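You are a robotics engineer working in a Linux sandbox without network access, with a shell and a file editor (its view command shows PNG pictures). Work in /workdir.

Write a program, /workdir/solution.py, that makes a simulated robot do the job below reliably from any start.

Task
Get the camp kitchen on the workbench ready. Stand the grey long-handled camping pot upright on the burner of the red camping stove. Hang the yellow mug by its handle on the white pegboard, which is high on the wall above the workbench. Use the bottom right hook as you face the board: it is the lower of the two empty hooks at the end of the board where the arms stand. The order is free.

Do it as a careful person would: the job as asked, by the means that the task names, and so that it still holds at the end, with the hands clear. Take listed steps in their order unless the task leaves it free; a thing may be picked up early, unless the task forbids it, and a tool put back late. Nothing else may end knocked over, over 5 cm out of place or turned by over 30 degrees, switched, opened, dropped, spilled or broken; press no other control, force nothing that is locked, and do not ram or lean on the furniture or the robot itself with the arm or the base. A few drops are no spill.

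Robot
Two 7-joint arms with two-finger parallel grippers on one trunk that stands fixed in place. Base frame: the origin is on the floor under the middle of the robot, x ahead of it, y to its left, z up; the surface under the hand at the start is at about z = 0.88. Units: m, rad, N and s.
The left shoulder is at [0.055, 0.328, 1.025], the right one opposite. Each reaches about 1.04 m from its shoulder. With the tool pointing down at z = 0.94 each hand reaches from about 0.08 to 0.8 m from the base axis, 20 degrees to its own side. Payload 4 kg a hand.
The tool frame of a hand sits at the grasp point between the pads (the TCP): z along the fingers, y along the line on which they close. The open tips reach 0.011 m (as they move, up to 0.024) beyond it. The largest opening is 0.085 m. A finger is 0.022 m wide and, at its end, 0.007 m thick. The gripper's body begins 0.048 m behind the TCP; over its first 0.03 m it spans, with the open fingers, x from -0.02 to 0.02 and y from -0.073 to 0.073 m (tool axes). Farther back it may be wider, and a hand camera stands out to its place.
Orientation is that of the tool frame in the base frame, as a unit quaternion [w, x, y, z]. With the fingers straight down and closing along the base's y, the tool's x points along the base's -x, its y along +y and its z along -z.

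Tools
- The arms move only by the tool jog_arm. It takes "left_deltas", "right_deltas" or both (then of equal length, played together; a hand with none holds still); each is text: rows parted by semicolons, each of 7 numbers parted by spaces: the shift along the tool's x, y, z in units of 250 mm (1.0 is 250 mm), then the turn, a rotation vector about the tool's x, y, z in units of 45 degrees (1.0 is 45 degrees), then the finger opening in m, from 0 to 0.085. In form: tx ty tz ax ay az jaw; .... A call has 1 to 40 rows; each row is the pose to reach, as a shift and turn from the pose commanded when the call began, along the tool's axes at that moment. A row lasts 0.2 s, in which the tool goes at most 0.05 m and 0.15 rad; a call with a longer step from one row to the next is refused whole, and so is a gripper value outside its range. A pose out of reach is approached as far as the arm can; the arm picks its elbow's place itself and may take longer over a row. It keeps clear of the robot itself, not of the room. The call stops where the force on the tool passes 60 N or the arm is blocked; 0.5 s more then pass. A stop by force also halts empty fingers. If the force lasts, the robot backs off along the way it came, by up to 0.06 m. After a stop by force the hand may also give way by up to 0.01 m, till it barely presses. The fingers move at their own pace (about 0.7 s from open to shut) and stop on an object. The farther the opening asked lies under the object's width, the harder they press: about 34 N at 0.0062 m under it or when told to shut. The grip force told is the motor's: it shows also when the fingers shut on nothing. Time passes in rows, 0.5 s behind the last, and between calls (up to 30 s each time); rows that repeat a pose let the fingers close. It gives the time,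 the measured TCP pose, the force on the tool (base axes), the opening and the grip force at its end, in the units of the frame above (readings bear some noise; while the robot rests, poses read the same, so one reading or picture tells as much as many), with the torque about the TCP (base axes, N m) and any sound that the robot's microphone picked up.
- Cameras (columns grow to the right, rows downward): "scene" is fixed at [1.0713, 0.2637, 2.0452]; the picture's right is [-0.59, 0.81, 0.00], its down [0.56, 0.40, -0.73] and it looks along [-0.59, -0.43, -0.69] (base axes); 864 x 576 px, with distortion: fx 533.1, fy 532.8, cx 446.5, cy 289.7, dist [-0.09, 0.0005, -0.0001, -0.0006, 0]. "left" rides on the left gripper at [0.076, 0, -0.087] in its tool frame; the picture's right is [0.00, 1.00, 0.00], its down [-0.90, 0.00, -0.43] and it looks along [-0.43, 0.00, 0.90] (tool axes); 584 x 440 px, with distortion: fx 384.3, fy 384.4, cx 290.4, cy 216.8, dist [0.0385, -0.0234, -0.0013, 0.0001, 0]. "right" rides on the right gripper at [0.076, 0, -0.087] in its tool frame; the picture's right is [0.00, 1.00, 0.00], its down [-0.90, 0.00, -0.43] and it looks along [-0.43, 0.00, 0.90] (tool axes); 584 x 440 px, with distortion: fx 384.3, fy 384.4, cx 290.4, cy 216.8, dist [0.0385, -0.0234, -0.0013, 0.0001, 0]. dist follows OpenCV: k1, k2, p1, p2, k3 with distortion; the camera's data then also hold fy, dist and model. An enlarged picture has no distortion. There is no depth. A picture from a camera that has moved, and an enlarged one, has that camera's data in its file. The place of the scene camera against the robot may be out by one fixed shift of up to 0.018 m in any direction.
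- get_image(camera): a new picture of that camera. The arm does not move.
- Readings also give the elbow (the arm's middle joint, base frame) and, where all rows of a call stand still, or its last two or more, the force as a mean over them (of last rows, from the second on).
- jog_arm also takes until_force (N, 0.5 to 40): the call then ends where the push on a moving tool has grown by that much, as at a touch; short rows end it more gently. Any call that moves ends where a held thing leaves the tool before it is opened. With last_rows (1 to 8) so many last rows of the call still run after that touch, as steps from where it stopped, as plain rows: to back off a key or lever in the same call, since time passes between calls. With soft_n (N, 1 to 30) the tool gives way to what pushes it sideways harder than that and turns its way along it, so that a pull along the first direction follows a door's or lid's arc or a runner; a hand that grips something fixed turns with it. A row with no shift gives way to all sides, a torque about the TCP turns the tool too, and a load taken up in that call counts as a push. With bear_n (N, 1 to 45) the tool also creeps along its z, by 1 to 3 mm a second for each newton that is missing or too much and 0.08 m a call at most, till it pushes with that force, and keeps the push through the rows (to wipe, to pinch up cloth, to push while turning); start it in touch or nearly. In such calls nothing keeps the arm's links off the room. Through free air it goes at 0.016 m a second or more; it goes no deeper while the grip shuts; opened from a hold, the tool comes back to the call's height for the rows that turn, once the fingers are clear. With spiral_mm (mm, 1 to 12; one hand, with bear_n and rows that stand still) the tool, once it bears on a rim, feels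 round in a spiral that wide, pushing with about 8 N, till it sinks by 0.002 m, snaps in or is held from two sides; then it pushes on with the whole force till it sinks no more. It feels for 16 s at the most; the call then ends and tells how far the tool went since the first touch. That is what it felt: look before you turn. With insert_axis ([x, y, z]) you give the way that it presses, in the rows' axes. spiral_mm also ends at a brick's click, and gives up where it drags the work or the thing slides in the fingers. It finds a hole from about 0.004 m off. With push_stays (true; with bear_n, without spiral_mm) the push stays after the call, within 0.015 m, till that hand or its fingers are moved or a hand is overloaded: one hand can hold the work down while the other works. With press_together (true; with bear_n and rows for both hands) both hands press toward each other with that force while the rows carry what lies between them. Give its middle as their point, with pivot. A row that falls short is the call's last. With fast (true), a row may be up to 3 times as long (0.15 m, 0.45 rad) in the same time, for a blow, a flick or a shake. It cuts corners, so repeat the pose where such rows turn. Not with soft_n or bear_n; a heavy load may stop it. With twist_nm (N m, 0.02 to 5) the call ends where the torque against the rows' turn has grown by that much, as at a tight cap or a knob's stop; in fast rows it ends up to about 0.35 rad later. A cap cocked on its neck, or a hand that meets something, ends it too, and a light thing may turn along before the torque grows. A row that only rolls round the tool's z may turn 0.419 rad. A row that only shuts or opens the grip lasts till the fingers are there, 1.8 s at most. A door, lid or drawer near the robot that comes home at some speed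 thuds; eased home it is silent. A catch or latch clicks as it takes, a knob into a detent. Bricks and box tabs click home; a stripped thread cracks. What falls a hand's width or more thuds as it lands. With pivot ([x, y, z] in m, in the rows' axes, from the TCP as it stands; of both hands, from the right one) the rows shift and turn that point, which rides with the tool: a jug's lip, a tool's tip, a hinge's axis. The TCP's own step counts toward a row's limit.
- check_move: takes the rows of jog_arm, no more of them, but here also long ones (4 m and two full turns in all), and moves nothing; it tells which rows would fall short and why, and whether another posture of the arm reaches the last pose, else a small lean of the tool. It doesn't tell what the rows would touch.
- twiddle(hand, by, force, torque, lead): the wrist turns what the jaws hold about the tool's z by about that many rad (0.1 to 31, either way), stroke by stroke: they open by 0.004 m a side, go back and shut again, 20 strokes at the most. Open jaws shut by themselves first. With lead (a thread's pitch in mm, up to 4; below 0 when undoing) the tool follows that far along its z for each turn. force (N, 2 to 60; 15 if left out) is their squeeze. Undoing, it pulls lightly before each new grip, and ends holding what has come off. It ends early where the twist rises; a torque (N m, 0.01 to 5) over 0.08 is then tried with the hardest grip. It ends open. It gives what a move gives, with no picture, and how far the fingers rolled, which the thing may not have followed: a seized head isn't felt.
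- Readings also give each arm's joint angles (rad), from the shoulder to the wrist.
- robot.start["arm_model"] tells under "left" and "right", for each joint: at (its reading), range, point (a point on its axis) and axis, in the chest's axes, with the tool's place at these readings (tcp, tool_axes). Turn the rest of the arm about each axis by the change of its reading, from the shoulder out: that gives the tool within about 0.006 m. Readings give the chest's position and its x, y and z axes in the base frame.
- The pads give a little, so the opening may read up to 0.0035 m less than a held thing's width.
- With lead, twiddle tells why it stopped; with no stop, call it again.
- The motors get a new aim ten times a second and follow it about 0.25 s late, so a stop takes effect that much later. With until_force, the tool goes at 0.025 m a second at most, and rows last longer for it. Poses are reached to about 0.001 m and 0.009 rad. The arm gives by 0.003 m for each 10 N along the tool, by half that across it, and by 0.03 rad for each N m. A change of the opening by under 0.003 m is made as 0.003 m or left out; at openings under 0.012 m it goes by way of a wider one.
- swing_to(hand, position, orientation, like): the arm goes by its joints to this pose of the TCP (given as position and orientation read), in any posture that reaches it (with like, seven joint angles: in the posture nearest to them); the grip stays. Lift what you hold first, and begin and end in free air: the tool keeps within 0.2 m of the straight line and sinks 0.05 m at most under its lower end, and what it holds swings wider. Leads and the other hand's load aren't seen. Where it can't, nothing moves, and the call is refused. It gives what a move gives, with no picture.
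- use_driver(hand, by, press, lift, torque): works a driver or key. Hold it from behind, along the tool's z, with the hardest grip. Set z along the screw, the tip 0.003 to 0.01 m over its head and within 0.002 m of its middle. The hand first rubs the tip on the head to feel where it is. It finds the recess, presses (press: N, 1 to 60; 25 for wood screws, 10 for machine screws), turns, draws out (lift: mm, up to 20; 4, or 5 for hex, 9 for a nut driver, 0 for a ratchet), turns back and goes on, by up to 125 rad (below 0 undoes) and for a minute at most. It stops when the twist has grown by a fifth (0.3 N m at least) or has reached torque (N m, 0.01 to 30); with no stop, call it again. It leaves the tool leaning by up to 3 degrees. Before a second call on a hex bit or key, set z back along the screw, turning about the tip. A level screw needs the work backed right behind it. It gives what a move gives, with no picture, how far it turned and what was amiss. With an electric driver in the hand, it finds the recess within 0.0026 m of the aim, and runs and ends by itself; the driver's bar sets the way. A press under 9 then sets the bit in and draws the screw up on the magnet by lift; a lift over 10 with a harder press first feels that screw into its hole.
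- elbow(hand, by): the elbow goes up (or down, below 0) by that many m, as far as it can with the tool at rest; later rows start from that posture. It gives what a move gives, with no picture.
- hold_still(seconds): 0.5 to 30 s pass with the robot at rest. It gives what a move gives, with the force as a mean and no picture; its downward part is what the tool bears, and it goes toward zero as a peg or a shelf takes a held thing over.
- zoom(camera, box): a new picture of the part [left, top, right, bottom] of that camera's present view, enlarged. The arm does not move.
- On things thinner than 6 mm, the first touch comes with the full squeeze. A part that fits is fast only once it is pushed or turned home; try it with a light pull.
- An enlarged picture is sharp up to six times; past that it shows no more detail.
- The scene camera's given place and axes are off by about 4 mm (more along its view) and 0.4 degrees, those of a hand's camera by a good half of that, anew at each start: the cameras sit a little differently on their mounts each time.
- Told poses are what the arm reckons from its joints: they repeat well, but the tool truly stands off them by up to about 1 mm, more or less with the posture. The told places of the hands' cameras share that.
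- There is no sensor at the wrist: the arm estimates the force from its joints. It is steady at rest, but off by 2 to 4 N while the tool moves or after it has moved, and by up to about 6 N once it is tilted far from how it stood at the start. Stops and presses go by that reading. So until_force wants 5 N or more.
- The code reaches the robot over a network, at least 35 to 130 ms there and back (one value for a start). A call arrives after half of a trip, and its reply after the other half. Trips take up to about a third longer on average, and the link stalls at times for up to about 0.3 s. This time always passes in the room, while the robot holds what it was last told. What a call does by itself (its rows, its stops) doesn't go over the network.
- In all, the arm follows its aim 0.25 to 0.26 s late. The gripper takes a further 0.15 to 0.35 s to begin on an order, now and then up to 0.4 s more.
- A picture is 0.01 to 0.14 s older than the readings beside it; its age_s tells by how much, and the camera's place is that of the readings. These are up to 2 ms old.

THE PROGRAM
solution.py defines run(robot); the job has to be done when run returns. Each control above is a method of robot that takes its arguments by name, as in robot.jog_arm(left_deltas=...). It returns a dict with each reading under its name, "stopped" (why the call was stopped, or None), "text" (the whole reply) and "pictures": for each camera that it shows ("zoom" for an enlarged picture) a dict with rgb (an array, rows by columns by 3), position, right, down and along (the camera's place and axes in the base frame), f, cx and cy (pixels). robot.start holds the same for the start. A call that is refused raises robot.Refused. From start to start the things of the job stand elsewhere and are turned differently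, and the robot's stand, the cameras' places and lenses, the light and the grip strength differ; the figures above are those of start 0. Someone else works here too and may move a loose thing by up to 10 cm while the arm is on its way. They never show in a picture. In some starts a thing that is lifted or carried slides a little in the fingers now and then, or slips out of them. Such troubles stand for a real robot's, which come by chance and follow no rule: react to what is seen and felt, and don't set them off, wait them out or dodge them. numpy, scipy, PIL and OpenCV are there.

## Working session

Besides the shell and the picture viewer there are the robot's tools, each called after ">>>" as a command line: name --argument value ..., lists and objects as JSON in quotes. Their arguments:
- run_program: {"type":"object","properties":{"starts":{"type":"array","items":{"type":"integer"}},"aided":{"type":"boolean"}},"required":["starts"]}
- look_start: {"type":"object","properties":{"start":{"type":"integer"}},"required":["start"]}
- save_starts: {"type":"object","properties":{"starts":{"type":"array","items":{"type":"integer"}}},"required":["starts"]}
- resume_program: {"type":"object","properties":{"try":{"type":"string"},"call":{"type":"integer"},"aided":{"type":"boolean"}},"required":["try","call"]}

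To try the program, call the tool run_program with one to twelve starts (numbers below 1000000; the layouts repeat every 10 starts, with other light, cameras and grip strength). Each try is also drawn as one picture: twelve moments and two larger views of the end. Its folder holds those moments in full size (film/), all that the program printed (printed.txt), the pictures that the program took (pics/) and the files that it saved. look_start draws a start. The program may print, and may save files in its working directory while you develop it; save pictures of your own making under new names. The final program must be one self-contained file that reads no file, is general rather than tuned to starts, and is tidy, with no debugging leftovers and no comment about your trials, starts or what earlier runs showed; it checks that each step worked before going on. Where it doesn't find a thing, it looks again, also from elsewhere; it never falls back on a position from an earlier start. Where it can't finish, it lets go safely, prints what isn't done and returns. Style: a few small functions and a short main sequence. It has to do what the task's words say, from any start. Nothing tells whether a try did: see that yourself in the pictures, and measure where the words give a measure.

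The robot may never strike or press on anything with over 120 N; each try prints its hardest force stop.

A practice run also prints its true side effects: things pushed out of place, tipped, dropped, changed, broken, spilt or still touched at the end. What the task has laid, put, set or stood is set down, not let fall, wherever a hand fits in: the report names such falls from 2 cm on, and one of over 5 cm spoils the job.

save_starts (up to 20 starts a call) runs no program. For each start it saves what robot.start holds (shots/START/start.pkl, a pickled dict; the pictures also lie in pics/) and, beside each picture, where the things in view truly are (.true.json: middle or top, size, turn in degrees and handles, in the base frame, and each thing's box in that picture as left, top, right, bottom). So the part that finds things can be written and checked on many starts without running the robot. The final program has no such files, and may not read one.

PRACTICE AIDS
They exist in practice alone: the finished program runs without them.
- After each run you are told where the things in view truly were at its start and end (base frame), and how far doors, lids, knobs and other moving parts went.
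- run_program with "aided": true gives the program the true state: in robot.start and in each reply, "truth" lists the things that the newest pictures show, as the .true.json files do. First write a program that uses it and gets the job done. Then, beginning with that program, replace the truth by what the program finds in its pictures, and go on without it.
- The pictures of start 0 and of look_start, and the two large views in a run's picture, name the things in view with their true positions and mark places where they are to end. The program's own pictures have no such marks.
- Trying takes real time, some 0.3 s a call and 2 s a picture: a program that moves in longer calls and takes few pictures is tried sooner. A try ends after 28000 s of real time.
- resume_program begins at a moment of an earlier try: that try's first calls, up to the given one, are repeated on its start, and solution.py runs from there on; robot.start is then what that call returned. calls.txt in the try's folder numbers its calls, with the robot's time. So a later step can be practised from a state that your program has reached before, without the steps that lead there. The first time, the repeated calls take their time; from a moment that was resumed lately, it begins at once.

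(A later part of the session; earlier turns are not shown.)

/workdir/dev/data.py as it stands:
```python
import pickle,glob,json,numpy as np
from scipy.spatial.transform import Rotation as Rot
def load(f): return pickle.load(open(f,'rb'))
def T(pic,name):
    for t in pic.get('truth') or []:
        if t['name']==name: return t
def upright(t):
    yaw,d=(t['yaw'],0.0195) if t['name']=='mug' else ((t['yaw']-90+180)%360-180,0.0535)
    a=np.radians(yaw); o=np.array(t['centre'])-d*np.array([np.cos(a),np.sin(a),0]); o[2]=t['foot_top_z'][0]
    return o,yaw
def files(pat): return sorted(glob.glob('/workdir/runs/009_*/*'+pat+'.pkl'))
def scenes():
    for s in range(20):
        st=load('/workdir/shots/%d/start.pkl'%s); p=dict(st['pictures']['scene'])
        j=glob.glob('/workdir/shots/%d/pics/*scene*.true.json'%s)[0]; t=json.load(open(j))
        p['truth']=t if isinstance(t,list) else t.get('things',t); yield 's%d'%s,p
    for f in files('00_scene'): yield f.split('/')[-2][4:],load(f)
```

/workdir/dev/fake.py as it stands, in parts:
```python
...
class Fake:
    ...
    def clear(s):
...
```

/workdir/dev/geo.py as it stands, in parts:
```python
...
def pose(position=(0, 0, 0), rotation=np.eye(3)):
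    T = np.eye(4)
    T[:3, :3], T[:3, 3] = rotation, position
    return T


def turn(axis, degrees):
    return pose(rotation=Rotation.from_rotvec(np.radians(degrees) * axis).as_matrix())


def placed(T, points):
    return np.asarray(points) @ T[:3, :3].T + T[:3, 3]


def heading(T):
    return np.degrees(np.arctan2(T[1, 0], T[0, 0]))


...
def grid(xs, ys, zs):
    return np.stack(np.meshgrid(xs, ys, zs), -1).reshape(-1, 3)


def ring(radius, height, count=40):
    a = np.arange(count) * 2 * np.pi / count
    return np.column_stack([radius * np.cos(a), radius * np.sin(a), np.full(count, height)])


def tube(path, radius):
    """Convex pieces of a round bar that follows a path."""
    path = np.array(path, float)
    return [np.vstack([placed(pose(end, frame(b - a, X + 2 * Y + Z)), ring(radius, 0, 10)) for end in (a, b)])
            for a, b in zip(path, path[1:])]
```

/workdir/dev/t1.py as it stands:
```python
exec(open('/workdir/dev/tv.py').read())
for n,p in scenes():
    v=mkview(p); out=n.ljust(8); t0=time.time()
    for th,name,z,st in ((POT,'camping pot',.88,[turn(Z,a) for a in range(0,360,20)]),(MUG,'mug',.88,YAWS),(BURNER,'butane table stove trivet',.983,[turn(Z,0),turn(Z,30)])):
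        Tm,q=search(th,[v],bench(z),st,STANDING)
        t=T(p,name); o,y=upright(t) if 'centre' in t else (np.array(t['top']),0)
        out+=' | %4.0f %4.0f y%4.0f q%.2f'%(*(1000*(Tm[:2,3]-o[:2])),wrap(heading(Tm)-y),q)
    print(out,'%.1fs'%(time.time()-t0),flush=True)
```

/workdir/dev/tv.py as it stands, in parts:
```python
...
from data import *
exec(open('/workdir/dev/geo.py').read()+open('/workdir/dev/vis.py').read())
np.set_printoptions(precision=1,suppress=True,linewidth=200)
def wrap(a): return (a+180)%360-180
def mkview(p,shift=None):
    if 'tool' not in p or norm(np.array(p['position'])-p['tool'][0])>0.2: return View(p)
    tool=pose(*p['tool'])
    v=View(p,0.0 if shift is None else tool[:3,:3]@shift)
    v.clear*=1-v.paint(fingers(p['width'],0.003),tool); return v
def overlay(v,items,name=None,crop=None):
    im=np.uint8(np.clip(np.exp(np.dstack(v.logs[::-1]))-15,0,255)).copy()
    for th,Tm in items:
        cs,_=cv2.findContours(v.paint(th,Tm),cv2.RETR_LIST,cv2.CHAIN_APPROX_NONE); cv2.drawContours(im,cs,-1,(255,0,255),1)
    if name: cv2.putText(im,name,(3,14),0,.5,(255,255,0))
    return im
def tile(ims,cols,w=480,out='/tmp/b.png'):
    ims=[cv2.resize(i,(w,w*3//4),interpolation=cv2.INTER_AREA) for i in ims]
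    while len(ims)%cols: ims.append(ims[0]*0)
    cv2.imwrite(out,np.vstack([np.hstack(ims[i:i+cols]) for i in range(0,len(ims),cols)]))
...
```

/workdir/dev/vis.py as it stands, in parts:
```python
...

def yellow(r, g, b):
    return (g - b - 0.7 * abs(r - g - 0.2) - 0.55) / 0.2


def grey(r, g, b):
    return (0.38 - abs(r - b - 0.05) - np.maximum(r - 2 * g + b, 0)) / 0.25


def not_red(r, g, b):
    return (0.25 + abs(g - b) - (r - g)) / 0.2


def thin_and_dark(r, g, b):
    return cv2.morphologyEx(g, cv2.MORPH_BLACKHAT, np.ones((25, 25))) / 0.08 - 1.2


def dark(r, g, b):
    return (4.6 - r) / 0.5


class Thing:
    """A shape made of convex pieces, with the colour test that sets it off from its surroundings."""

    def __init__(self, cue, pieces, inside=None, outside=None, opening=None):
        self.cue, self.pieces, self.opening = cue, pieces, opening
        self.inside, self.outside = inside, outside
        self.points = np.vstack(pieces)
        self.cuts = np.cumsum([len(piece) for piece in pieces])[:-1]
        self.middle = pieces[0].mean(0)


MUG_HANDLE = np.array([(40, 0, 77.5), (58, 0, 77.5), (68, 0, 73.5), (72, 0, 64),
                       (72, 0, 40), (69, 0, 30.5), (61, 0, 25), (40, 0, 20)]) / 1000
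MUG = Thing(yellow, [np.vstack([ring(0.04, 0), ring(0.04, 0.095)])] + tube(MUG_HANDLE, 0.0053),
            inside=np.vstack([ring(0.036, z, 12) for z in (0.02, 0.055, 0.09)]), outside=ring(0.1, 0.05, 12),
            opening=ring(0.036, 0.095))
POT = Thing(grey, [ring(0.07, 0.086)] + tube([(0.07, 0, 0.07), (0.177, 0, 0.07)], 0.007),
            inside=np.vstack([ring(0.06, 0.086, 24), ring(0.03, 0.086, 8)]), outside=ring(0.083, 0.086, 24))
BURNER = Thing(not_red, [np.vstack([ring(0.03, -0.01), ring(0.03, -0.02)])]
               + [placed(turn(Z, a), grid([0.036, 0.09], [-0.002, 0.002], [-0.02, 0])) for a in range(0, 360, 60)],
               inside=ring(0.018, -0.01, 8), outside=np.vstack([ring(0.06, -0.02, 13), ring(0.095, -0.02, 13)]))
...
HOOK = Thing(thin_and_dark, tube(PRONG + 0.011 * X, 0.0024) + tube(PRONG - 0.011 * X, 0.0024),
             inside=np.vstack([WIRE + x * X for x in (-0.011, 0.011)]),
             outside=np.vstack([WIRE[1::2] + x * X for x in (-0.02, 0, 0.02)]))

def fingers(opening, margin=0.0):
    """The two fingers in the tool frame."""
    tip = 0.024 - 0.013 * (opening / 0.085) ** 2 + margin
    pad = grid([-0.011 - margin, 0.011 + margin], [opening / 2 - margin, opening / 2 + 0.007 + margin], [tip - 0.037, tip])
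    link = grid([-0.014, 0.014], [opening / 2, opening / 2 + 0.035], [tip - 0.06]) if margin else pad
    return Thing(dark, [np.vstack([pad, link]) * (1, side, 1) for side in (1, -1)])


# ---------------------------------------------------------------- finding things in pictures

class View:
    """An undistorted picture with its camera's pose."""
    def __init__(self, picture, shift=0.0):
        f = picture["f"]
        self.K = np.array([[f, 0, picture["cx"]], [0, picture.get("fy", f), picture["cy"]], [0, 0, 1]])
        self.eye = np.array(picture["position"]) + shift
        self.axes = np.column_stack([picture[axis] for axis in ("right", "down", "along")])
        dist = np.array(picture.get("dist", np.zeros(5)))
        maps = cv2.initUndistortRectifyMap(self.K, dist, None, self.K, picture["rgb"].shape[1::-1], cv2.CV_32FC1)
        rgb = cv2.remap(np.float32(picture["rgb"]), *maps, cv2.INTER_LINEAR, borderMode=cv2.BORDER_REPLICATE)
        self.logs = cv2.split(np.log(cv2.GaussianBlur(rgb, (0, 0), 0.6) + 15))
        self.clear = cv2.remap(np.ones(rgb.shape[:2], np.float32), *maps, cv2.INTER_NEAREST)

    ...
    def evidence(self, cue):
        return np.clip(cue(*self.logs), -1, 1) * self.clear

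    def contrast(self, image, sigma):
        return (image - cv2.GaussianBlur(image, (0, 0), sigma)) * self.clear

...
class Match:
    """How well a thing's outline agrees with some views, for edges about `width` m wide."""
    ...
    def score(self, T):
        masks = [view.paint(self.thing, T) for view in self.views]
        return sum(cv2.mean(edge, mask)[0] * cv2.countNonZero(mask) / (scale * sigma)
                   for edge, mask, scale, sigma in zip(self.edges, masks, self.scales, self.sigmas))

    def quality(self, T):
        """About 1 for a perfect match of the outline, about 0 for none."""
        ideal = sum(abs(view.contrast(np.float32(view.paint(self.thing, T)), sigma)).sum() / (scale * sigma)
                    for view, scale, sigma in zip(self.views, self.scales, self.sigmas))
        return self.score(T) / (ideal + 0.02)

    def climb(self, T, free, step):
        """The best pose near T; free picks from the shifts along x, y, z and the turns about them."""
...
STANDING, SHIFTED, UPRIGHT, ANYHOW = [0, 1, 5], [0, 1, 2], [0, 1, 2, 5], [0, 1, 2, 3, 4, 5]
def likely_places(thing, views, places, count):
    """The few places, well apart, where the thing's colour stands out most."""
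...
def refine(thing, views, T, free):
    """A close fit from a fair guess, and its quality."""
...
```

View /tmp/b.png

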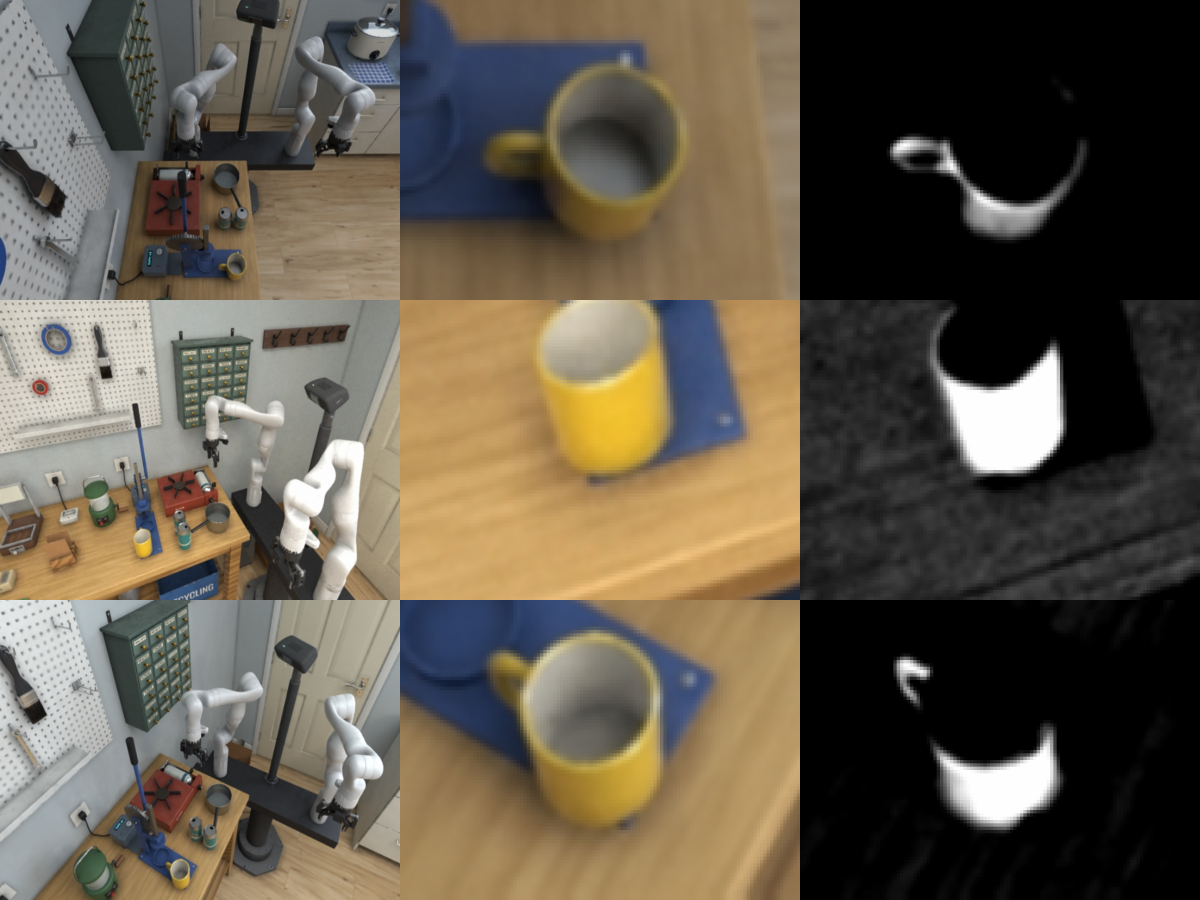

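```bash
cd /workdir; python3 - <<'E'
s=open('dev/vis.py').read()
a=s.index('def yellow'); b=s.index('class Thing')
s=s[:a]+'''def yellow(r, g, b):
    return (g - b - 0.7 * abs(r - g - 0.2) - 0.4) / 0.35


def grey(r, g, b):
    return (0.62 - abs(r - b - 0.05) - np.maximum(r - 2 * g + b, 0)) / 0.5


def not_red(r, g, b):
    return (0.45 + abs(g - b) - (r - g)) / 0.4


def thin_and_dark(r, g, b):
    return cv2.morphologyEx(g, cv2.MORPH_BLACKHAT, np.ones((25, 25))) / 0.16 - 0.1


def dark(r, g, b):
    return (5.1 - r) / 1.0


'''+s[b:]
s=s.replace("return np.clip(cue(*self.logs), -1, 1) * self.clear","return np.clip(cue(*self.logs), 0, 1) * self.clear")
s=s.replace("""        return (image - cv2.GaussianBlur(image, (0, 0), sigma)) * self.clear""","""        around, weight = (cv2.GaussianBlur(a, (0, 0), sigma) for a in (image * self.clear, self.clear))
        return (image - around / (weight + 1e-6)) * self.clear""")
s=s.replace("cv2.GaussianBlur(rgb, (0, 0), 0.6) + 15)","cv2.GaussianBlur(rgb, (0, 0), 0.6) + 0.1 * rgb.mean())")
s=s.replace("return self.score(T) / (ideal + 0.02)","return 2 * self.score(T) / (ideal + 0.02)")
open('dev/vis.py','w').write(s)
E
python3 dev/t1.py | awk '{printf "%s%s", $0, (NR%2?"   ":"\n")}' | sed 's/  */ /g'
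cat > dev/t3.py <<'E'
exec(open('/workdir/dev/tv.py').read())
ims=[]
for d in sorted(glob.glob('/workdir/runs/009_*')):
    out=d[-7:]
    for pat in ('01_home','02_burner','*_survey0','*_survey1','*_survey2','*_fine42','*_fine8','*_mug_hi'):
        p=load(sorted(glob.glob(d+'/'+pat+'.pkl'))[0]); v=View(p); tool=pose(*p['tool']); F=fingers(p['width'])
        Tm,q=refine(F,[v],tool,SHIFTED)
        out+=' |%5.1f%5.1f%5.1f %.2f'%(*(1000*(inv(tool)@Tm)[:3,3]),q)
        if d[-2:]=='21': ims.append(overlay(v,[(F,Tm),(fingers(p['width'],.003),tool)]))
    print(out,flush=True)
tile(ims[:4]+ims[6:],3,584)
E
python3 dev/t3.py
```

```text
s0 | -7 16 y -1 q0.44 | -8 9 y -6 q0.23 | -6 17 y 0 q0.40 1.3s s1 | -10 -12 y -3 q0.42 | -8 -23 y -5 q0.26 | -9 -18 y 60 q0.34 1.3s
s2 | 19 3 y -1 q0.45 | 20 -12 y -29 q0.27 | 20 3 y -0 q0.39 1.3s s3 | 23 13 y -3 q0.50 | 31 8 y 4 q0.31 | 29 16 y 60 q0.40 1.4s
s4 | -22 13 y -2 q0.47 | -23 1 y -2 q0.25 | -22 16 y 60 q0.40 1.3s s5 | -9 -19 y -2 q0.48 | -5 -29 y -1 q0.25 | -7 -19 y -0 q0.37 1.5s
s6 | 4 -5 y -2 q0.35 | -2 -14 y -2 q0.30 | 5 -4 y -0 q0.38 1.6s s7 | 18 14 y -1 q0.44 | 17 7 y -1 q0.25 | 20 17 y -0 q0.43 1.4s
s8 | 15 -3 y 3 q0.41 | 15 -2 y 0 q0.16 | 14 -2 y -0 q0.35 1.3s s9 | 3 5 y -1 q0.42 | 8 -9 y 0 q0.24 | 5 1 y -1 q0.38 1.2s
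s10 | -18 13 y 5 q0.37 | -20 18 y 2 q0.28 | -19 13 y 60 q0.34 1.3s s11 | -4 -10 y 1 q0.40 | -8 -15 y -5 q0.23 | -4 -8 y 60 q0.39 1.3s
s12 | 10 -0 y 3 q0.27 | 5 1 y 2 q0.29 | 10 2 y 60 q0.30 1.3s s13 | -11 -9 y -4 q0.46 | -9 -26 y -16 q0.28 | -12 -9 y -0 q0.39 1.3s
s14 | 17 -2 y -5 q0.38 | 16 -21 y -20 q0.21 | 19 -3 y 0 q0.36 1.4s s15 | 5 -7 y -2 q0.40 | 1 -15 y -3 q0.32 | 7 -6 y 0 q0.40 1.2s
s16 | 9 -1 y -2 q0.40 | 7 -1 y -2 q0.22 | 10 -2 y 0 q0.41 1.3s s17 | 15 11 y -4 q0.44 | 17 -6 y 23 q0.31 | 16 10 y -1 q0.37 1.5s
s18 | -6 1 y 1 q0.44 | -6 -3 y 1 q0.30 | -6 -2 y 0 q0.32 1.3s s19 | -16 -2 y -2 q0.39 | -13 -16 y -8 q0.19 | -16 -3 y 60 q0.40 1.3s
start20 | -2 7 y 2 q0.38 | -5 6 y 1 q0.19 | -2 11 y 1 q0.30 1.3s start21 | 12 -22 y 3 q0.31 | 1 -19 y 4 q0.33 | 10 -20 y -0 q0.30 1.3s
start22 | 9 3 y 1 q0.39 | 4 6 y -2 q0.19 | 8 5 y 60 q0.40 1.4s start23 | -6 -3 y 3 q0.38 | -8 -2 y 1 q0.26 | -5 -5 y 59 q0.28 1.3s
start24 | -6 2 y -2 q0.48 | -3 -15 y 19 q0.30 | -6 -0 y -0 q0.41 1.3s start25 | -16 -12 y 4 q0.36 | -22 -9 y 3 q0.18 | -17 -9 y -0 q0.33 1.6s
start26 | 6 -11 y -2 q0.43 | 6 -25 y -6 q0.24 | 5 -15 y -0 q0.38 1.4s start27 | 26 23 y -2 q0.32 | 14 13 y 2 q0.27 | 24 28 y 1 q0.27 1.3s
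start28 | -2 -12 y 4 q0.43 | -3 -8 y 0 q0.28 | -0 -11 y 0 q0.33 1.3s start29 | 26 13 y -1 q0.33 | 15 5 y -3 q0.31 | 28 17 y 1 q0.30 1.4s
start33 | 4 11 y 0 q0.40 | -2 7 y 1 q0.29 | 5 14 y 0 q0.32 1.4s start37 | 14 2 y 2 q0.39 | 8 1 y 2 q0.31 | 14 4 y 60 q0.34 1.3s
start20 |  4.4 -1.0 -7.7 0.18 |  1.5 -1.0 -2.8 0.26 |  4.8 -0.6 -2.2 0.24 |  4.4 -0.7 -3.2 0.20 |  4.3 -0.8 -2.5 0.21 |  3.5 -1.0 -3.1 0.29 |  2.1 -1.2 -2.4 0.36 |  3.3 -0.5 -4.6 0.31
start21 |  4.6  1.9 -7.0 0.21 |  2.6  2.1 -0.5 0.29 |  4.4 -0.3 -0.5 0.29 |  4.5  0.1 -1.4 0.28 |  4.5  0.3 -0.1 0.27 |  3.6  0.6 -0.6 0.36 |  4.4 -0.0 -1.2 0.38 |  5.0  1.5 -1.4 0.30
start22 |  6.7 -0.4 -9.3 0.25 |  5.5  0.6 -6.9 0.27 |  5.9 -1.0 -6.2 0.31 |  6.3 -0.9 -6.6 0.32 |  6.1 -0.5 -6.0 0.31 |  6.1 -0.3 -7.0 0.40 |  6.4 -0.8 -6.5 0.39 |  6.1 -0.1 -7.5 0.32
start23 |  6.1 -3.2-12.8 0.22 | -1.6 -0.7 -1.3 0.27 | -7.0 -1.3  4.9 0.20 | -0.4 -5.7 -4.7 0.15 |  4.1 -1.1 -3.0 0.15 |  3.8 -0.9 -3.5 0.31 |  3.2 -1.3 -2.4 0.36 |  3.8 -1.5 -2.2 0.32
start24 |  2.9 -0.6 -7.3 0.28 |  2.2 -0.3 -3.3 0.27 |  2.4 -1.0 -4.9 0.30 |  3.4 -1.2 -2.8 0.26 |  2.9 -0.9 -2.4 0.27 |  3.2 -1.1 -4.2 0.36 |  2.8 -0.8 -3.6 0.36 |  3.0 -0.3 -4.5 0.30
start25 |  4.3 -0.7 -5.9 0.22 |  1.9 -0.8 -0.7 0.20 |  4.3 -0.9 -2.8 0.16 |  4.6 -0.9 -3.6 0.18 | -0.5  3.1 -1.7 0.15 |  4.1 -0.9 -2.8 0.33 |  1.8 -1.3 -1.8 0.35 |  3.4 -0.5 -1.9 0.32
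start26 |  1.8 -0.9 -5.1 0.26 |  0.3 -0.2 -1.1 0.23 |  1.6 -1.7 -0.5 0.25 | -4.1 -5.9 -5.5 0.23 |  1.3 -1.5  3.2 0.24 |  1.5 -1.8 -1.3 0.26 |  1.6 -2.0 -0.9 0.28 |  1.8 -1.0 -2.0 0.28
start27 |  0.4  4.6 -3.9 0.21 |  2.5  0.1 -0.4 0.25 |  0.9  3.5 -0.8 0.17 |  5.5 -0.2 -2.3 0.17 |  0.5  4.2 -1.4 0.16 |  5.7 -0.4 -1.8 0.35 |  3.0 -0.9  0.1 0.34 |  4.9 -0.5 -2.4 0.31
start28 |  4.1 -0.5 -9.6 0.20 | -0.8  0.7 -6.6 0.23 |  4.1 -1.3 -6.5 0.22 |  4.4 -0.9 -6.4 0.20 |  4.2 -1.1 -6.4 0.22 |  3.9 -1.1 -6.0 0.30 |  4.3 -1.5 -7.2 0.33 |  3.8 -0.1 -8.0 0.33
start29 |  3.0 -1.3 -7.7 0.30 |  2.1 -0.0 -6.0 0.30 |  3.1 -1.0 -5.1 0.31 |  3.5 -0.9 -4.9 0.27 |  2.7 -0.5 -4.9 0.31 |  3.2 -0.8 -5.5 0.37 |  2.7 -0.7 -4.7 0.40 |  2.6 -1.2 -6.3 0.31
start33 |  3.5 -0.3 -7.8 0.24 | -1.2  0.9 -0.0 0.25 |  3.4  0.2 -1.6 0.24 |  3.4  0.2 -5.7 0.21 |  3.2  0.1 -2.7 0.23 |  3.0  0.4 -2.0 0.37 |  2.9  0.4 -1.7 0.38 |  1.8  0.2 -0.3 0.33
start37 |  9.3 -5.2-14.3 0.21 | -0.4 -0.2 -2.0 0.22 |  2.5 -0.0 -5.2 0.19 |  2.4 -0.2 -6.3 0.21 | -3.2  4.2 -3.2 0.19 |  1.9 -0.4 -3.1 0.37 |  1.2 -0.6 -2.3 0.37 |  1.5 -0.5 -3.7 0.36
```

View /tmp/b.png

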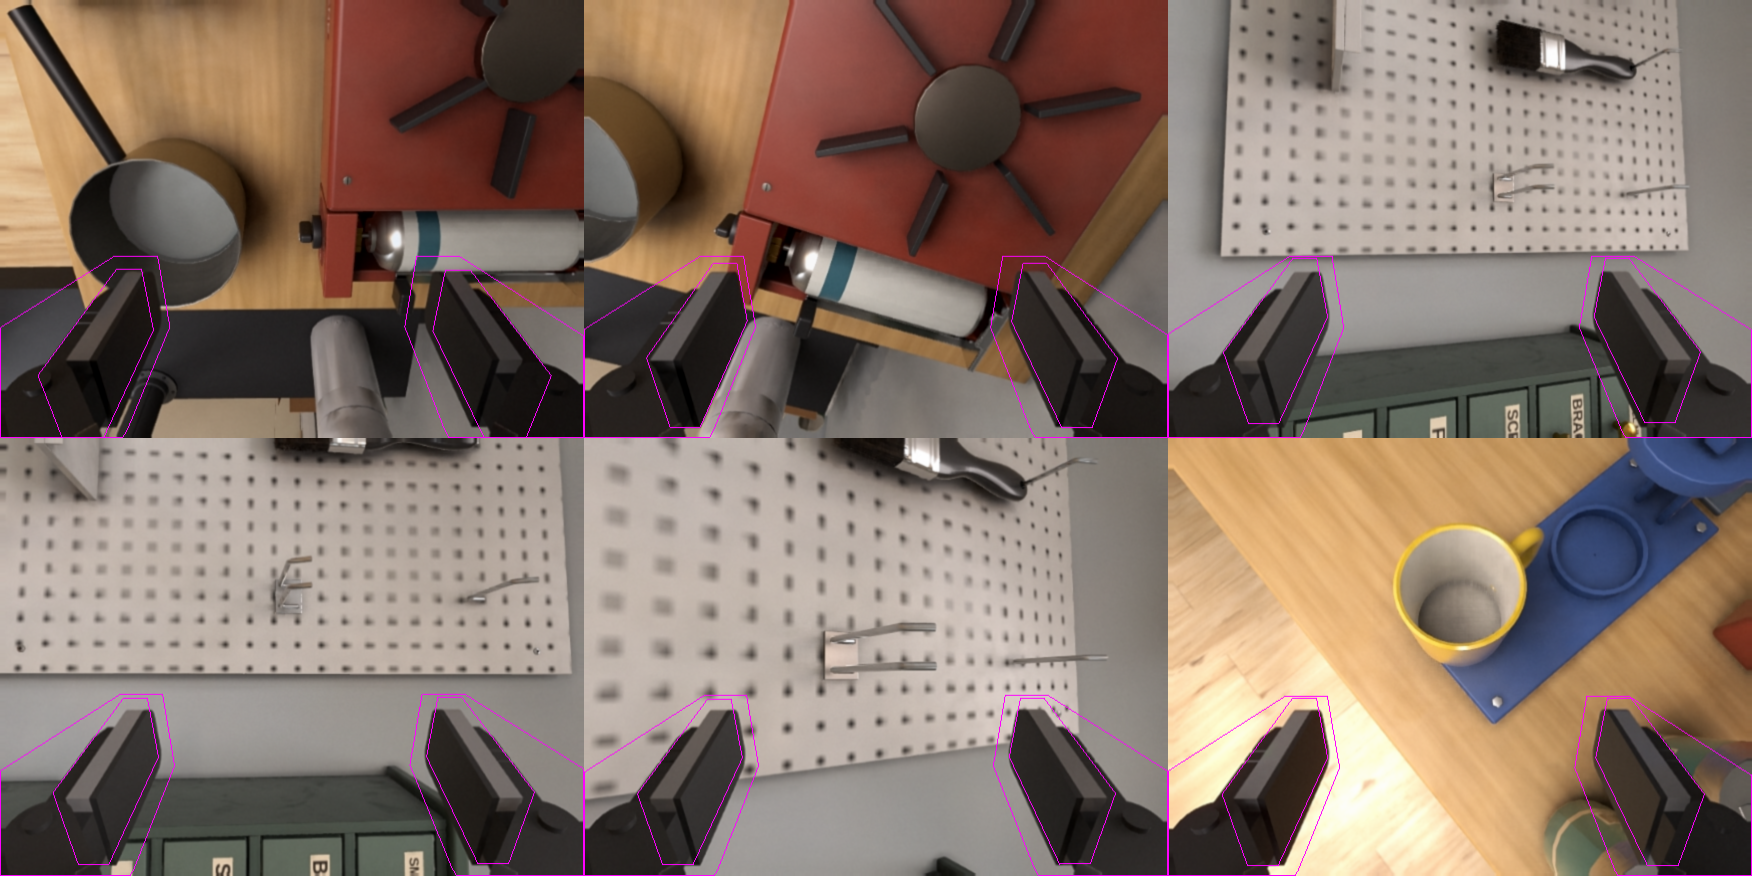

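```bash
cd /workdir; cat > dev/t4.py <<'E'
exec(open('/workdir/dev/tv.py').read())
runs=sorted(glob.glob('/workdir/runs/009_*'))
def shape(c,w=0.085):
    c=np.array(c)/1000; h=w/2
    pad=np.vstack([grid([-c[0],c[0]],[h+c[1],h+c[2]],[c[3]]),grid([-c[0],c[0]],[h+c[1],h+c[2]],[c[3]-0.037])])
    back=grid([-c[4],c[4]],[h+.004,h+c[5]],[c[6],-0.03])
    return Thing(dark,[p*(1,s,1) for s in (1,-1) for p in (pad,back)])
data=[]
for d in runs:
    p=load(glob.glob(d+'/*_fine42.pkl')[0]); tool=pose(*p['tool']); v=View(p); v.clear[372:]=0
    data.append([v,tool,np.zeros(3),Match(shape([11,0,7,11,7,14,0]),[v],tool[:3,3],0.001)])
c=np.array([10.5,0,6.5,11,7,13,-3.])
for it in range(4):
    F=shape(c)
    for e in data:
        Tm=e[1]@pose(e[2])
        for st in (.003,.001,.0005): Tm=e[3].climb(Tm,SHIFTED,st) if F is setattr(e[3],'thing',F) or 1 else 0
        e[2]=(inv(e[1])@Tm)[:3,3]
    m=np.mean([e[2] for e in data],0); print('mean',m*1000,'sd',np.std([e[2] for e in data],0)*1000)
    if it<3:
        for e in data: e[2]=e[2]-m
    def cost(c):
        F=shape(c); s=0
        for e in data: e[3].thing=F; s+=e[3].score(e[1]@pose(e[2]))
        return -s
    for _ in range(2): c=minimize(cost,c,method='Nelder-Mead',options=dict(initial_simplex=np.vstack([c,c+1.5*np.eye(7)]),xatol=.05,fatol=1)).x
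    print(c,np.mean([e[3].quality(e[1]@pose(e[2])) for e in data]))
print(np.array([e[2] for e in data]).T*1000)
tile([overlay(e[0],[(shape(c),e[1]@pose(e[2]))])[240:440,0:267] for e in data[:6]],3,534)
E
python3 dev/t4.py
```

```text
mean [ 0.8 -0.7 -1.1] sd [1.4 0.7 2.3]
[ 9.3 -0.6  7.4  9.6 10.  11.7  0.2] 0.3096782882854991
mean [-0.4 -0.6 -0.7] sd [1.4 0.7 2.1]
[ 9.4 -0.5  7.3  9.6  9.9 11.8  0.4] 0.30407858392949866
mean [-0.3 -0.6 -1.2] sd [1.4 0.8 2.3]
[ 9.1 -0.3  7.7  9.4  9.8 11.9  0.2] 0.3177559514940465
mean [-0.4 -0.6 -0.4] sd [1.4 0.7 2.3]
[ 9.6  0.1  7.8  9.7  9.8 11.8  0.7] 0.473450770306523
[[-0.2  0.2  2.2 -0.1 -0.9 -0.  -3.   1.7 -0.4 -1.1 -1.4 -2.3]
 [-0.9  0.7 -0.2 -1.3 -1.  -0.9 -1.7 -0.4 -1.2 -0.9  0.5 -0.4]
 [-0.9  1.5 -4.3 -0.3 -1.5  0.8  4.2  1.3 -3.6 -2.9  1.1  0.1]]
```

```bash
cd /workdir; python3 - <<'E'
s=open('dev/vis.py').read()
a=s.index('def fingers'); b=s.index('# ---------------------------------------------------------------- finding')
s=s[:a]+'''def fingers(opening, margin=0.0):
    """The two fingers in the tool frame, fattened by a margin."""
    half, tip = opening / 2, 0.0227 - 0.013 * (opening / 0.085) ** 2 + margin
    pad = grid([-0.0096 - margin, 0.0096 + margin], [half - margin, half + 0.0077 + margin], [tip - 0.037, tip])
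    back = grid([-0.0098 - margin, 0.0098 + margin], [half + 0.004, half + 0.0118 + margin], [tip - 0.04, tip - 0.009])
    link = grid([-0.014, 0.014], [half, half + 0.04], [tip - 0.07, tip - 0.037])
    return Thing(dark, [piece * (1, side, 1) for side in (1, -1) for piece in (pad, back, link)[:3 if margin else 2]])


'''+s[b:]
open('dev/vis.py','w').write(s)
E
cat >> dev/tv.py <<'E'
def calib(d):
    ps=[load(glob.glob(d+'/*_%s.pkl'%n)[0]) for n in ('fine42',)]
    p=ps[0]; tool=pose(*p['tool']); v=View(p); v.clear[372:]=0
    m=Match(fingers(p['width']),[v],tool[:3,3],0.001); Tm=tool
    for st in (.003,.001,.0005): Tm=m.climb(Tm,SHIFTED,st)
    return -(inv(tool)@Tm)[:3,3]
E
cat > dev/t5.py <<'E'
exec(open('/workdir/dev/tv.py').read())
runs=sorted(glob.glob('/workdir/runs/009_*')); res={}
for d in runs:
    sh=calib(d)
    for mode,s in (('none',None),('full',sh)):
        for pat,th,name in (('pot_hi',POT,'camping pot'),('pot_pre',POT,'camping pot'),('pot_done',POT,'camping pot'),('burner',BURNER,'butane table stove trivet'),('mug_far',MUG,'mug'),('mug_hi',MUG,'mug'),('mug_pre',MUG,'mug'),('mug_top',MUG,'mug'),('mug2_hi',MUG,'mug'),('mug2_pre',MUG,'mug')):
            fs=sorted(glob.glob(d+'/*_%s.pkl'%pat))
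            if not fs: continue
            p=load(fs[0]); t=T(p,name)
            if t is None or t.get('tilt',0)>3: continue
            o,y=upright(t) if 'centre' in t else (np.array(t['top']),0)
            T0=pose(o)@turn(Z,y); v=mkview(p,s)
            Tm,q=refine(th,[v],pose([.004,-.004,.003])@T0@turn(Z,5),UPRIGHT)
            e=(Tm[:3,3]-o)*1000; R=p['tool'][1]; lat=R[:,1]; fw=np.cross(lat,Z)
            res.setdefault((pat,mode),[]).append([e@fw,e@lat,e[2],wrap(heading(Tm)-y),q*10])
for k in sorted(res):
    a=np.array(res[k]); print('%-9s %-5s'%k,len(a),'mean',a.mean(0),'sd',a.std(0),'max',abs(a-a.mean(0)).max(0)[:4],'qmin %.2f'%(a[:,4].min()/10))
E
time python3 dev/t5.py
```

```text
burner    full  12 mean [-7.  -6.4 24.1 -0.1  5.8] sd [0.6 0.5 0.7 0.1 0.2] max [1.2 0.9 1.6 0.3] qmin 0.55
burner    none  12 mean [-6.5 -7.  24.7 -0.1  5.8] sd [1.4 0.8 2.5 0.1 0.2] max [2.8 1.4 4.8 0.3] qmin 0.55
mug2_hi   full  10 mean [ 2.5  1.3 -0.7 -0.2  6.1] sd [1.9 0.7 0.6 0.4 0.3] max [4.1 1.3 1.4 0.8] qmin 0.56
mug2_hi   none  10 mean [ 0.2  1.   0.4 16.   4.9] sd [ 2.8  0.7  1.5 20.3  1.5] max [ 4.9  1.4  2.6 32. ] qmin 0.28
mug2_pre  full  10 mean [4.2 1.4 0.4 5.  6.5] sd [ 1.6  0.8  0.7 14.6  0.9] max [ 4.4  1.6  1.9 43.9] qmin 0.39
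mug2_pre  none  10 mean [ 3.9  0.7  1.1 12.1  5.9] sd [ 3.4  0.9  1.5 18.4  1.3] max [ 8.5  1.9  2.2 28.4] qmin 0.40
mug_far   full  12 mean [0.6 2.8 4.5 1.2 3.5] sd [1.4 1.4 2.1 1.1 0.7] max [2.3 2.8 4.5 3.2] qmin 0.20
mug_far   none  12 mean [1.1 2.2 4.5 1.  3.5] sd [2.6 2.1 4.3 1.  0.7] max [6.7 5.6 9.7 2.3] qmin 0.20
mug_hi    full  12 mean [1.2 0.4 6.2 2.8 4.8] sd [1.3 0.7 1.1 0.6 0.5] max [2.5 1.3 2.4 1.1] qmin 0.38
mug_hi    none  12 mean [ 1.8 -0.2  6.3  2.9  4.9] sd [1.6 0.9 2.6 0.8 0.5] max [2.3 1.4 5.4 1.9] qmin 0.38
mug_pre   full  12 mean [-0.1  0.5  3.8  2.5  6.1] sd [1.1 0.6 1.1 5.6 0.8] max [ 2.4  1.   1.9 18.2] qmin 0.46
mug_pre   none  12 mean [ 0.6 -0.2  3.9  0.9  6.2] sd [1.5 0.7 2.7 1.6 0.8] max [2.  1.6 5.2 2.1] qmin 0.46
mug_top   full  10 mean [-2.9  0.9  5.4 -0.5  5. ] sd [0.5 0.5 0.5 0.3 0.5] max [1.  1.  0.9 0.6] qmin 0.38
mug_top   none  10 mean [-2.4  0.2  6.  -0.4  5. ] sd [1.6 0.7 2.7 0.4 0.5] max [3.1 1.2 4.6 0.6] qmin 0.38
pot_done  full  12 mean [ 1.8  3.4 -6.7  0.8  5.8] sd [0.7 0.6 0.7 0.2 0.5] max [1.7 1.2 1.4 0.6] qmin 0.43
pot_done  none  12 mean [ 2.3  2.7 -6.2  0.8  5.8] sd [1.7 0.9 2.6 0.2 0.5] max [3.6 1.5 4.7 0.6] qmin 0.43
pot_hi    full  12 mean [ 1.7  3.4 -6.8  2.1  4.5] sd [0.9 0.6 1.1 0.4 0.4] max [1.6 1.1 2.1 0.9] qmin 0.37
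pot_hi    none  12 mean [ 2.2  2.8 -6.6  2.2  4.5] sd [1.9 0.9 2.7 0.5 0.4] max [4.3 1.7 5.2 1.3] qmin 0.37
pot_pre   full  12 mean [ 1.8  3.6 -6.7  0.8  4.9] sd [0.6 0.4 0.8 0.2 0.5] max [1.2 0.7 1.7 0.4] qmin 0.40
pot_pre   none  12 mean [ 2.3  3.  -6.3  0.8  4.9] sd [1.6 0.7 2.5 0.1 0.5] max [3.3 1.5 5.1 0.3] qmin 0.40
real	0m20.405s
user	0m20.507s
sys	0m0.536s
```

```bash
cd /workdir; cat > dev/t6.py <<'E'
exec(open('/workdir/dev/tv.py').read())
np.set_printoptions(precision=2)
runs=sorted(glob.glob('/workdir/runs/009_*')); SH={d:calib(d) for d in runs}
def gather(pats,name,th,rs):
    out=[]
    for d in rs:
        for pat in pats:
            fs=sorted(glob.glob(d+'/*_%s.pkl'%pat))
            if not fs: continue
            p=load(fs[0]); t=T(p,name)
            if t is None or t.get('tilt',0)>1: continue
            o,y=upright(t) if 'centre' in t else (np.array(t['top']),0)
            out.append((Match(th,[mkview(p,SH[d])],o,0.003),pose(o)@turn(Z,y)))
    return out
def fit(make,c,data):
    c=np.array(c,float)
    def cost(c):
        th,off=make(c/1000); s=0
        for m,Tm in data: m.thing=th; s+=m.score(Tm@pose(off))
        return -s
    for st in (3,1.5): c=minimize(cost,c,method='Nelder-Mead',options=dict(initial_simplex=np.vstack([c,c+st*np.eye(len(c))]),xatol=.1,fatol=1,maxfev=700)).x
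    cost(c); print(c,np.mean([m.quality(Tm@pose(make(c/1000)[1])) for m,Tm in data]),flush=True); return make(c/1000)
ims=[]
def pot(c): return Thing(grey,[ring(c[0],c[1])]+tube([(c[0],0,c[2]),(c[3],0,c[4])],c[5])),(c[6],c[7],0)
D=gather(['home','pot_hi','pot_pre','pot_done'],'camping pot',POT,runs[::3]); th,off=fit(pot,[68,86,70,177,70,7,-3,0],D)
ims+=[overlay(m.views[0],[(th,Tm@pose(off))]) for m,Tm in D[1:3]]
def burner(c): return Thing(not_red,[np.vstack([ring(c[0],c[1]),ring(c[0],c[2])])]+[placed(turn(Z,a),grid([c[3],c[4]],[-c[5],c[5]],[c[6],c[7]])) for a in range(0,360,60)]),(0,0,0)
D=gather(['home','burner','pot_hi'],'butane table stove trivet',BURNER,runs[::3]); th,off=fit(burner,[31,-5,-15,38,90,3,-20,0],D)
ims+=[overlay(m.views[0],[(th,Tm@pose(off))]) for m,Tm in D[:2]]
def mug(c): return Thing(yellow,[np.vstack([ring(c[0],c[1]),ring(c[2],c[3])])]+tube(MUG_HANDLE+(c[7],0,0),c[4]),opening=ring(c[5],c[3])),(c[6],0,0)
D=gather(['mug_far','mug_hi','mug_pre','mug_top','mug2_hi','mug2_pre'],'mug',MUG,runs[:9:4]); th,off=fit(mug,[40,0,40,95,5.3,36,0,0],D)
ims+=[overlay(m.views[0],[(th,Tm@pose(off))]) for m,Tm in D[:6] ][2:]
tile(ims,4)
E
time python3 dev/t6.py
```

```text
[ 69.61  79.38  70.   178.39  78.67   5.6   -3.22   0.01] 0.428368608630304
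[ 34.86 -19.03 -18.99  40.98  99.52   1.95 -27.18  -2.46] 0.3560231173279975
[38.14  0.97 41.23 95.05  5.19 37.04  1.14 -0.69] 0.49710264003146953
real	0m7.309s
user	0m7.067s
sys	0m0.447s
```

View /tmp/b.png

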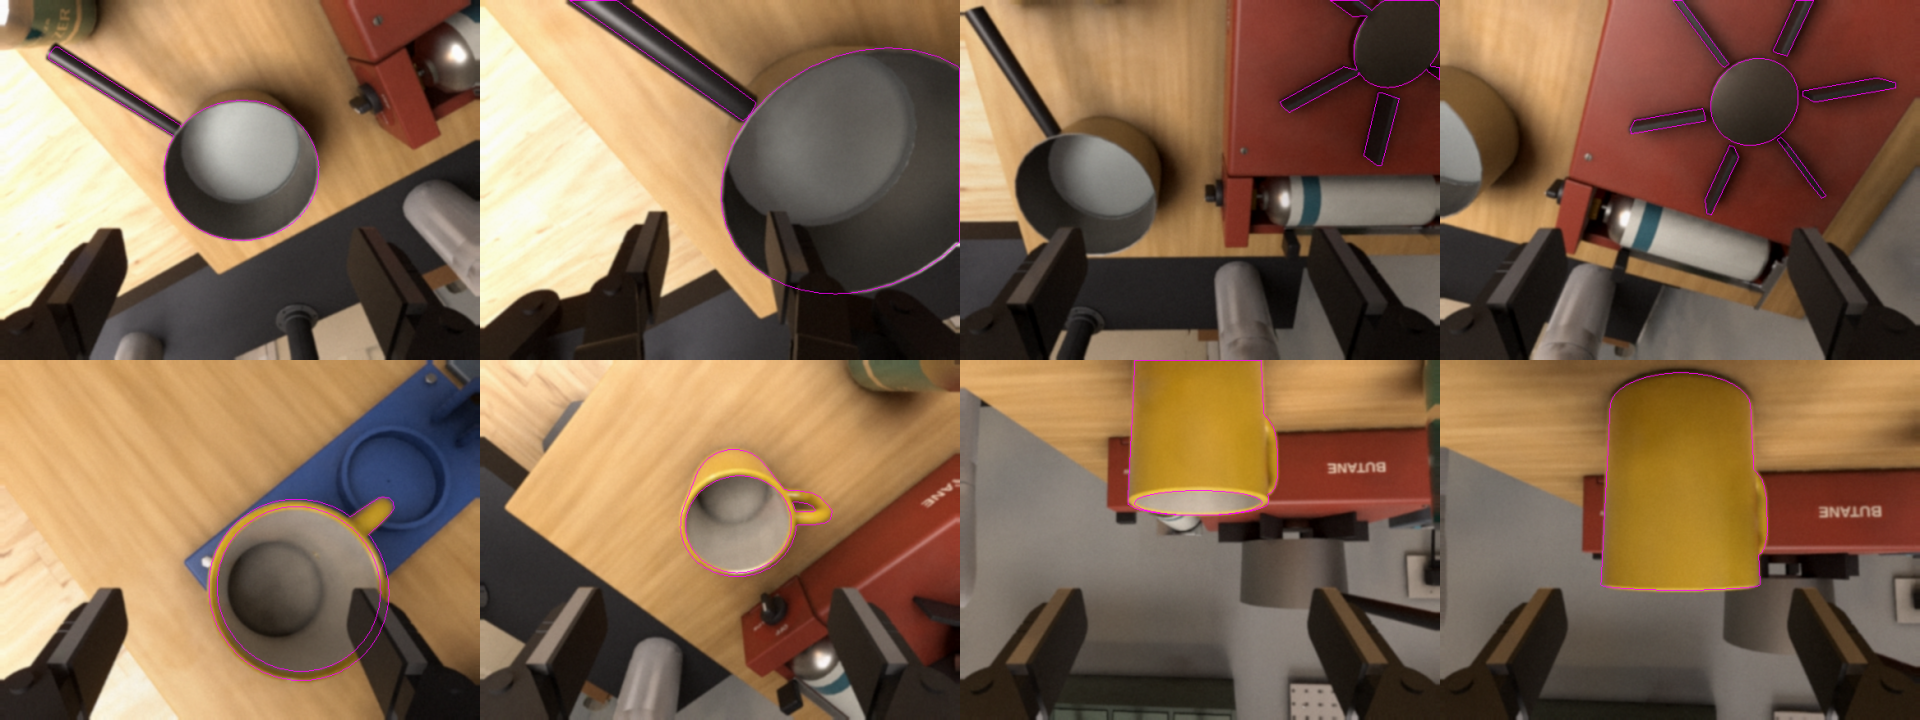

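```bash
cd /workdir; python3 - <<'E'
s=open('dev/vis.py').read()
a=s.index('MUG_HANDLE ='); b=s.index('PRONG =')
s=s[:a]+'''MUG_HANDLE = np.array([(40, 0, 77.5), (57, 0, 77.5), (67, 0, 73.5), (71.3, 0, 64),
                       (71.3, 0, 40), (68, 0, 30.5), (60, 0, 25), (40, 0, 20)]) / 1000
MUG = Thing(yellow, [np.vstack([ring(0.036, 0), ring(0.0403, 0.008), ring(0.0412, 0.095)])] + tube(MUG_HANDLE, 0.0053),
            inside=np.vstack([ring(0.037, z, 12) for z in (0.02, 0.055, 0.09)]), outside=ring(0.1, 0.05, 12),
            opening=ring(0.037, 0.095))
POT = Thing(grey, [ring(0.0698, 0.08)] + tube([(0.07, 0, 0.07), (0.18, 0, 0.079)], 0.0065),
            inside=np.vstack([ring(0.06, 0.08, 24), ring(0.03, 0.08, 8)]), outside=ring(0.083, 0.08, 24))
BURNER = Thing(not_red, [ring(0.035, -0.019)]
               + [placed(turn(Z, a), grid([0.041, 0.0995], [-0.002, 0.002], [-0.027, -0.002])) for a in range(0, 360, 60)],
               inside=ring(0.02, -0.019, 8), outside=np.vstack([ring(0.06, -0.027, 13), ring(0.1, -0.027, 13)]))
'''+s[b:]
open('dev/vis.py','w').write(s)
s=open('dev/data.py').read().replace('0.0195','0.0184').replace('0.0535','0.0567'); open('dev/data.py','w').write(s)
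E
sed -i "s/(('none',None),('full',sh))/(('full',sh),)/" dev/t5.py; python3 dev/t5.py
cat > dev/t7.py <<'E'
exec(open('/workdir/dev/tv.py').read())
runs=sorted(glob.glob('/workdir/runs/009_*')); ims=[]
wall=grid(np.arange(.45,.85,.004),np.arange(-.72,-.42,.006),np.arange(1.35,1.7,.004))
for d in runs:
    sh=calib(d); P=lambda n: load(glob.glob(d+'/*_%s.pkl'%n)[0])
    vs=[mkview(P('survey%d'%k),sh) for k in (0,2)]
    tip=np.array(T(P('fine8'),'bottom right pegboard hook')['top'])+[0,.037,.0167]
    t0=time.time(); out=d[-7:]; fits=[]
    for pl in likely_places(HOOK,vs,wall,3):
        m=Match(HOOK,vs,pl,0.003); Tm=m.climb(pose(pl),SHIFTED,0.003); fits.append((m.quality(Tm),Tm))
        out+=' %s %.2f'%(np.round((Tm[:3,3]-tip)*1000).astype(int),m.quality(Tm))
    Tm=max(fits,key=lambda f:f[0])[1]
    for names in (('finez42','finez8'),('fine42','fine8')):
        vs=[mkview(P(n),sh) for n in names]
        T2,q=refine(HOOK,vs,Tm,UPRIGHT); out+=' | %s y%.1f %.2f'%((T2[:3,3]-tip)*1000,heading(T2),q)
        if d[-2:] in('21','26') and 'z' in names[0]: ims+=[overlay(v,[(HOOK,T2)]) for v in vs]
    print(out,'%.0fs'%(time.time()-t0),flush=True)
tile(ims,4)
E
python3 dev/t7.py
```

```text
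burner    full  12 mean [-0.7  0.6  0.2 -0.1  6. ] sd [0.6 0.5 0.7 0.2 0.2] max [1.1 0.7 1.5 0.3] qmin 0.56
mug2_hi   full  10 mean [ 5.4  0.5 -1.4 11.1  5.6] sd [ 1.5  0.6  0.5 19.7  1.2] max [ 3.6  1.1  1.3 40.3] qmin 0.33
mug2_pre  full  10 mean [-0.   1.5 -0.   6.4  5.3] sd [ 1.6  0.5  0.7 15.2  0.9] max [ 4.5  1.3  1.8 32.5] qmin 0.35
mug_far   full  12 mean [-2.9 -2.  -2.8  1.1  3.9] sd [1.6 1.3 1.6 0.8 0.7] max [3.7 3.3 2.5 1.5] qmin 0.22
mug_hi    full  12 mean [-0.7 -0.5  0.1  1.7  5.1] sd [0.8 0.7 0.9 0.5 0.5] max [1.9 1.4 2.2 0.9] qmin 0.39
mug_pre   full  12 mean [-0.2 -0.2 -0.2  7.2  6. ] sd [0.8 0.6 1.1 9.8 0.9] max [ 2.1  1.2  1.8 16.6] qmin 0.46
mug_top   full  10 mean [-0.5  0.2  0.   0.1  5.5] sd [0.4 0.5 0.7 0.3 0.5] max [0.7 1.  1.5 0.6] qmin 0.44
pot_done  full  12 mean [-0.3  0.2 -0.2  0.   5.9] sd [0.7 0.6 0.7 0.2 0.5] max [1.7 1.1 1.4 0.6] qmin 0.45
pot_hi    full  12 mean [-0.5  0.9 -0.6  6.1  4.2] sd [0.8 0.5 1.  9.8 0.5] max [ 1.5  0.8  1.9 17.7] qmin 0.34
pot_pre   full  12 mean [-0.3  0.8 -0.3  0.   5.1] sd [0.6 0.4 0.9 0.1 0.5] max [1.2 0.7 1.6 0.3] qmin 0.41
start20 [ 0  1 -1] 0.52 [ -7  31 -25] 0.23 [ 1  0 -1] 0.51 | [0.4 0.9 0. ] y0.3 0.61 | [ 0.1 -0.1  0.1] y-0.1 0.54 2s
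start21 [ 1  3 -3] 0.57 [  1 -33  -6] 0.34 [ -6  31 -24] 0.24 | [ 0.6  0.6 -0.7] y-0.1 0.68 | [ 0.6  0.4 -0.6] y-0.0 0.56 2s
start22 [ 1 -7  3] 0.60 [  2 -47   3] 0.38 [ -7  36 -24] 0.25 | [ 0.3 -0.7  0.5] y0.2 0.67 | [ 0.3  1.5 -1.3] y0.0 0.60 2s
start23 [ 1 -1  0] 0.50 [ -7  23 -16] 0.38 [-11  -5 -33] 0.20 | [ 0.3 -0.1  0.4] y0.5 0.64 | [0.5 0.2 0.1] y0.2 0.55 2s
start24 [-1 -2  2] 0.63 [-1 -2  2] 0.64 [  1 -58   7] 0.30 | [-0.6  0.7  1.2] y0.2 0.66 | [-0.8 -0.1  0.9] y-0.0 0.61 2s
start25 [-3 11 -7] 0.42 [ 0 -1 -1] 0.45 [ -6  20 -14] 0.37 | [-1.   0.7  0.6] y0.1 0.63 | [-0.8  0.3  0.4] y0.0 0.53 2s
start26 [ 1 -1  0] 0.66 [  1 -36   1] 0.36 [ -38  -79 -215] 0.20 | [ 1.  -1.6  0.9] y0.0 0.68 | [ 0.8 -0.2  0.2] y0.3 0.62 2s
start27 [ 0  3 -1] 0.52 [ -7  45 -12] 0.30 [ 12 -42  19] 0.35 | [ 0.3 -1.   0.5] y-0.2 0.65 | [ 0.4 -0.8  0.3] y-0.2 0.57 2s
start28 [ 0 -1  0] 0.47 [ 0 -1  1] 0.48 [ -38  -65 -216] 0.18 | [ 0.2 -0.9  0.6] y-0.4 0.52 | [-0.1  1.1 -3. ] y-0.7 0.42 2s
start29 [ 0 -1 -1] 0.55 [-1  5 -4] 0.56 [ 0  3 -3] 0.58 | [-0.2 -0.9  0.3] y0.1 0.64 | [-0.3  0.2 -1.2] y-0.4 0.57 2s
start33 [ 3 -5  6] 0.57 [ -8  32 -12] 0.39 [ 12 -40  24] 0.38 | [0.3 2.2 0.5] y0.3 0.66 | [0.5 2.6 0.2] y0.3 0.62 3s
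start37 [ 0  9 -6] 0.43 [ -6  51 -14] 0.27 [  7 -14   7] 0.33 | [0.7 0.3 0.7] y0.2 0.67 | [0.7 0.3 0.7] y0.2 0.55 2s
```

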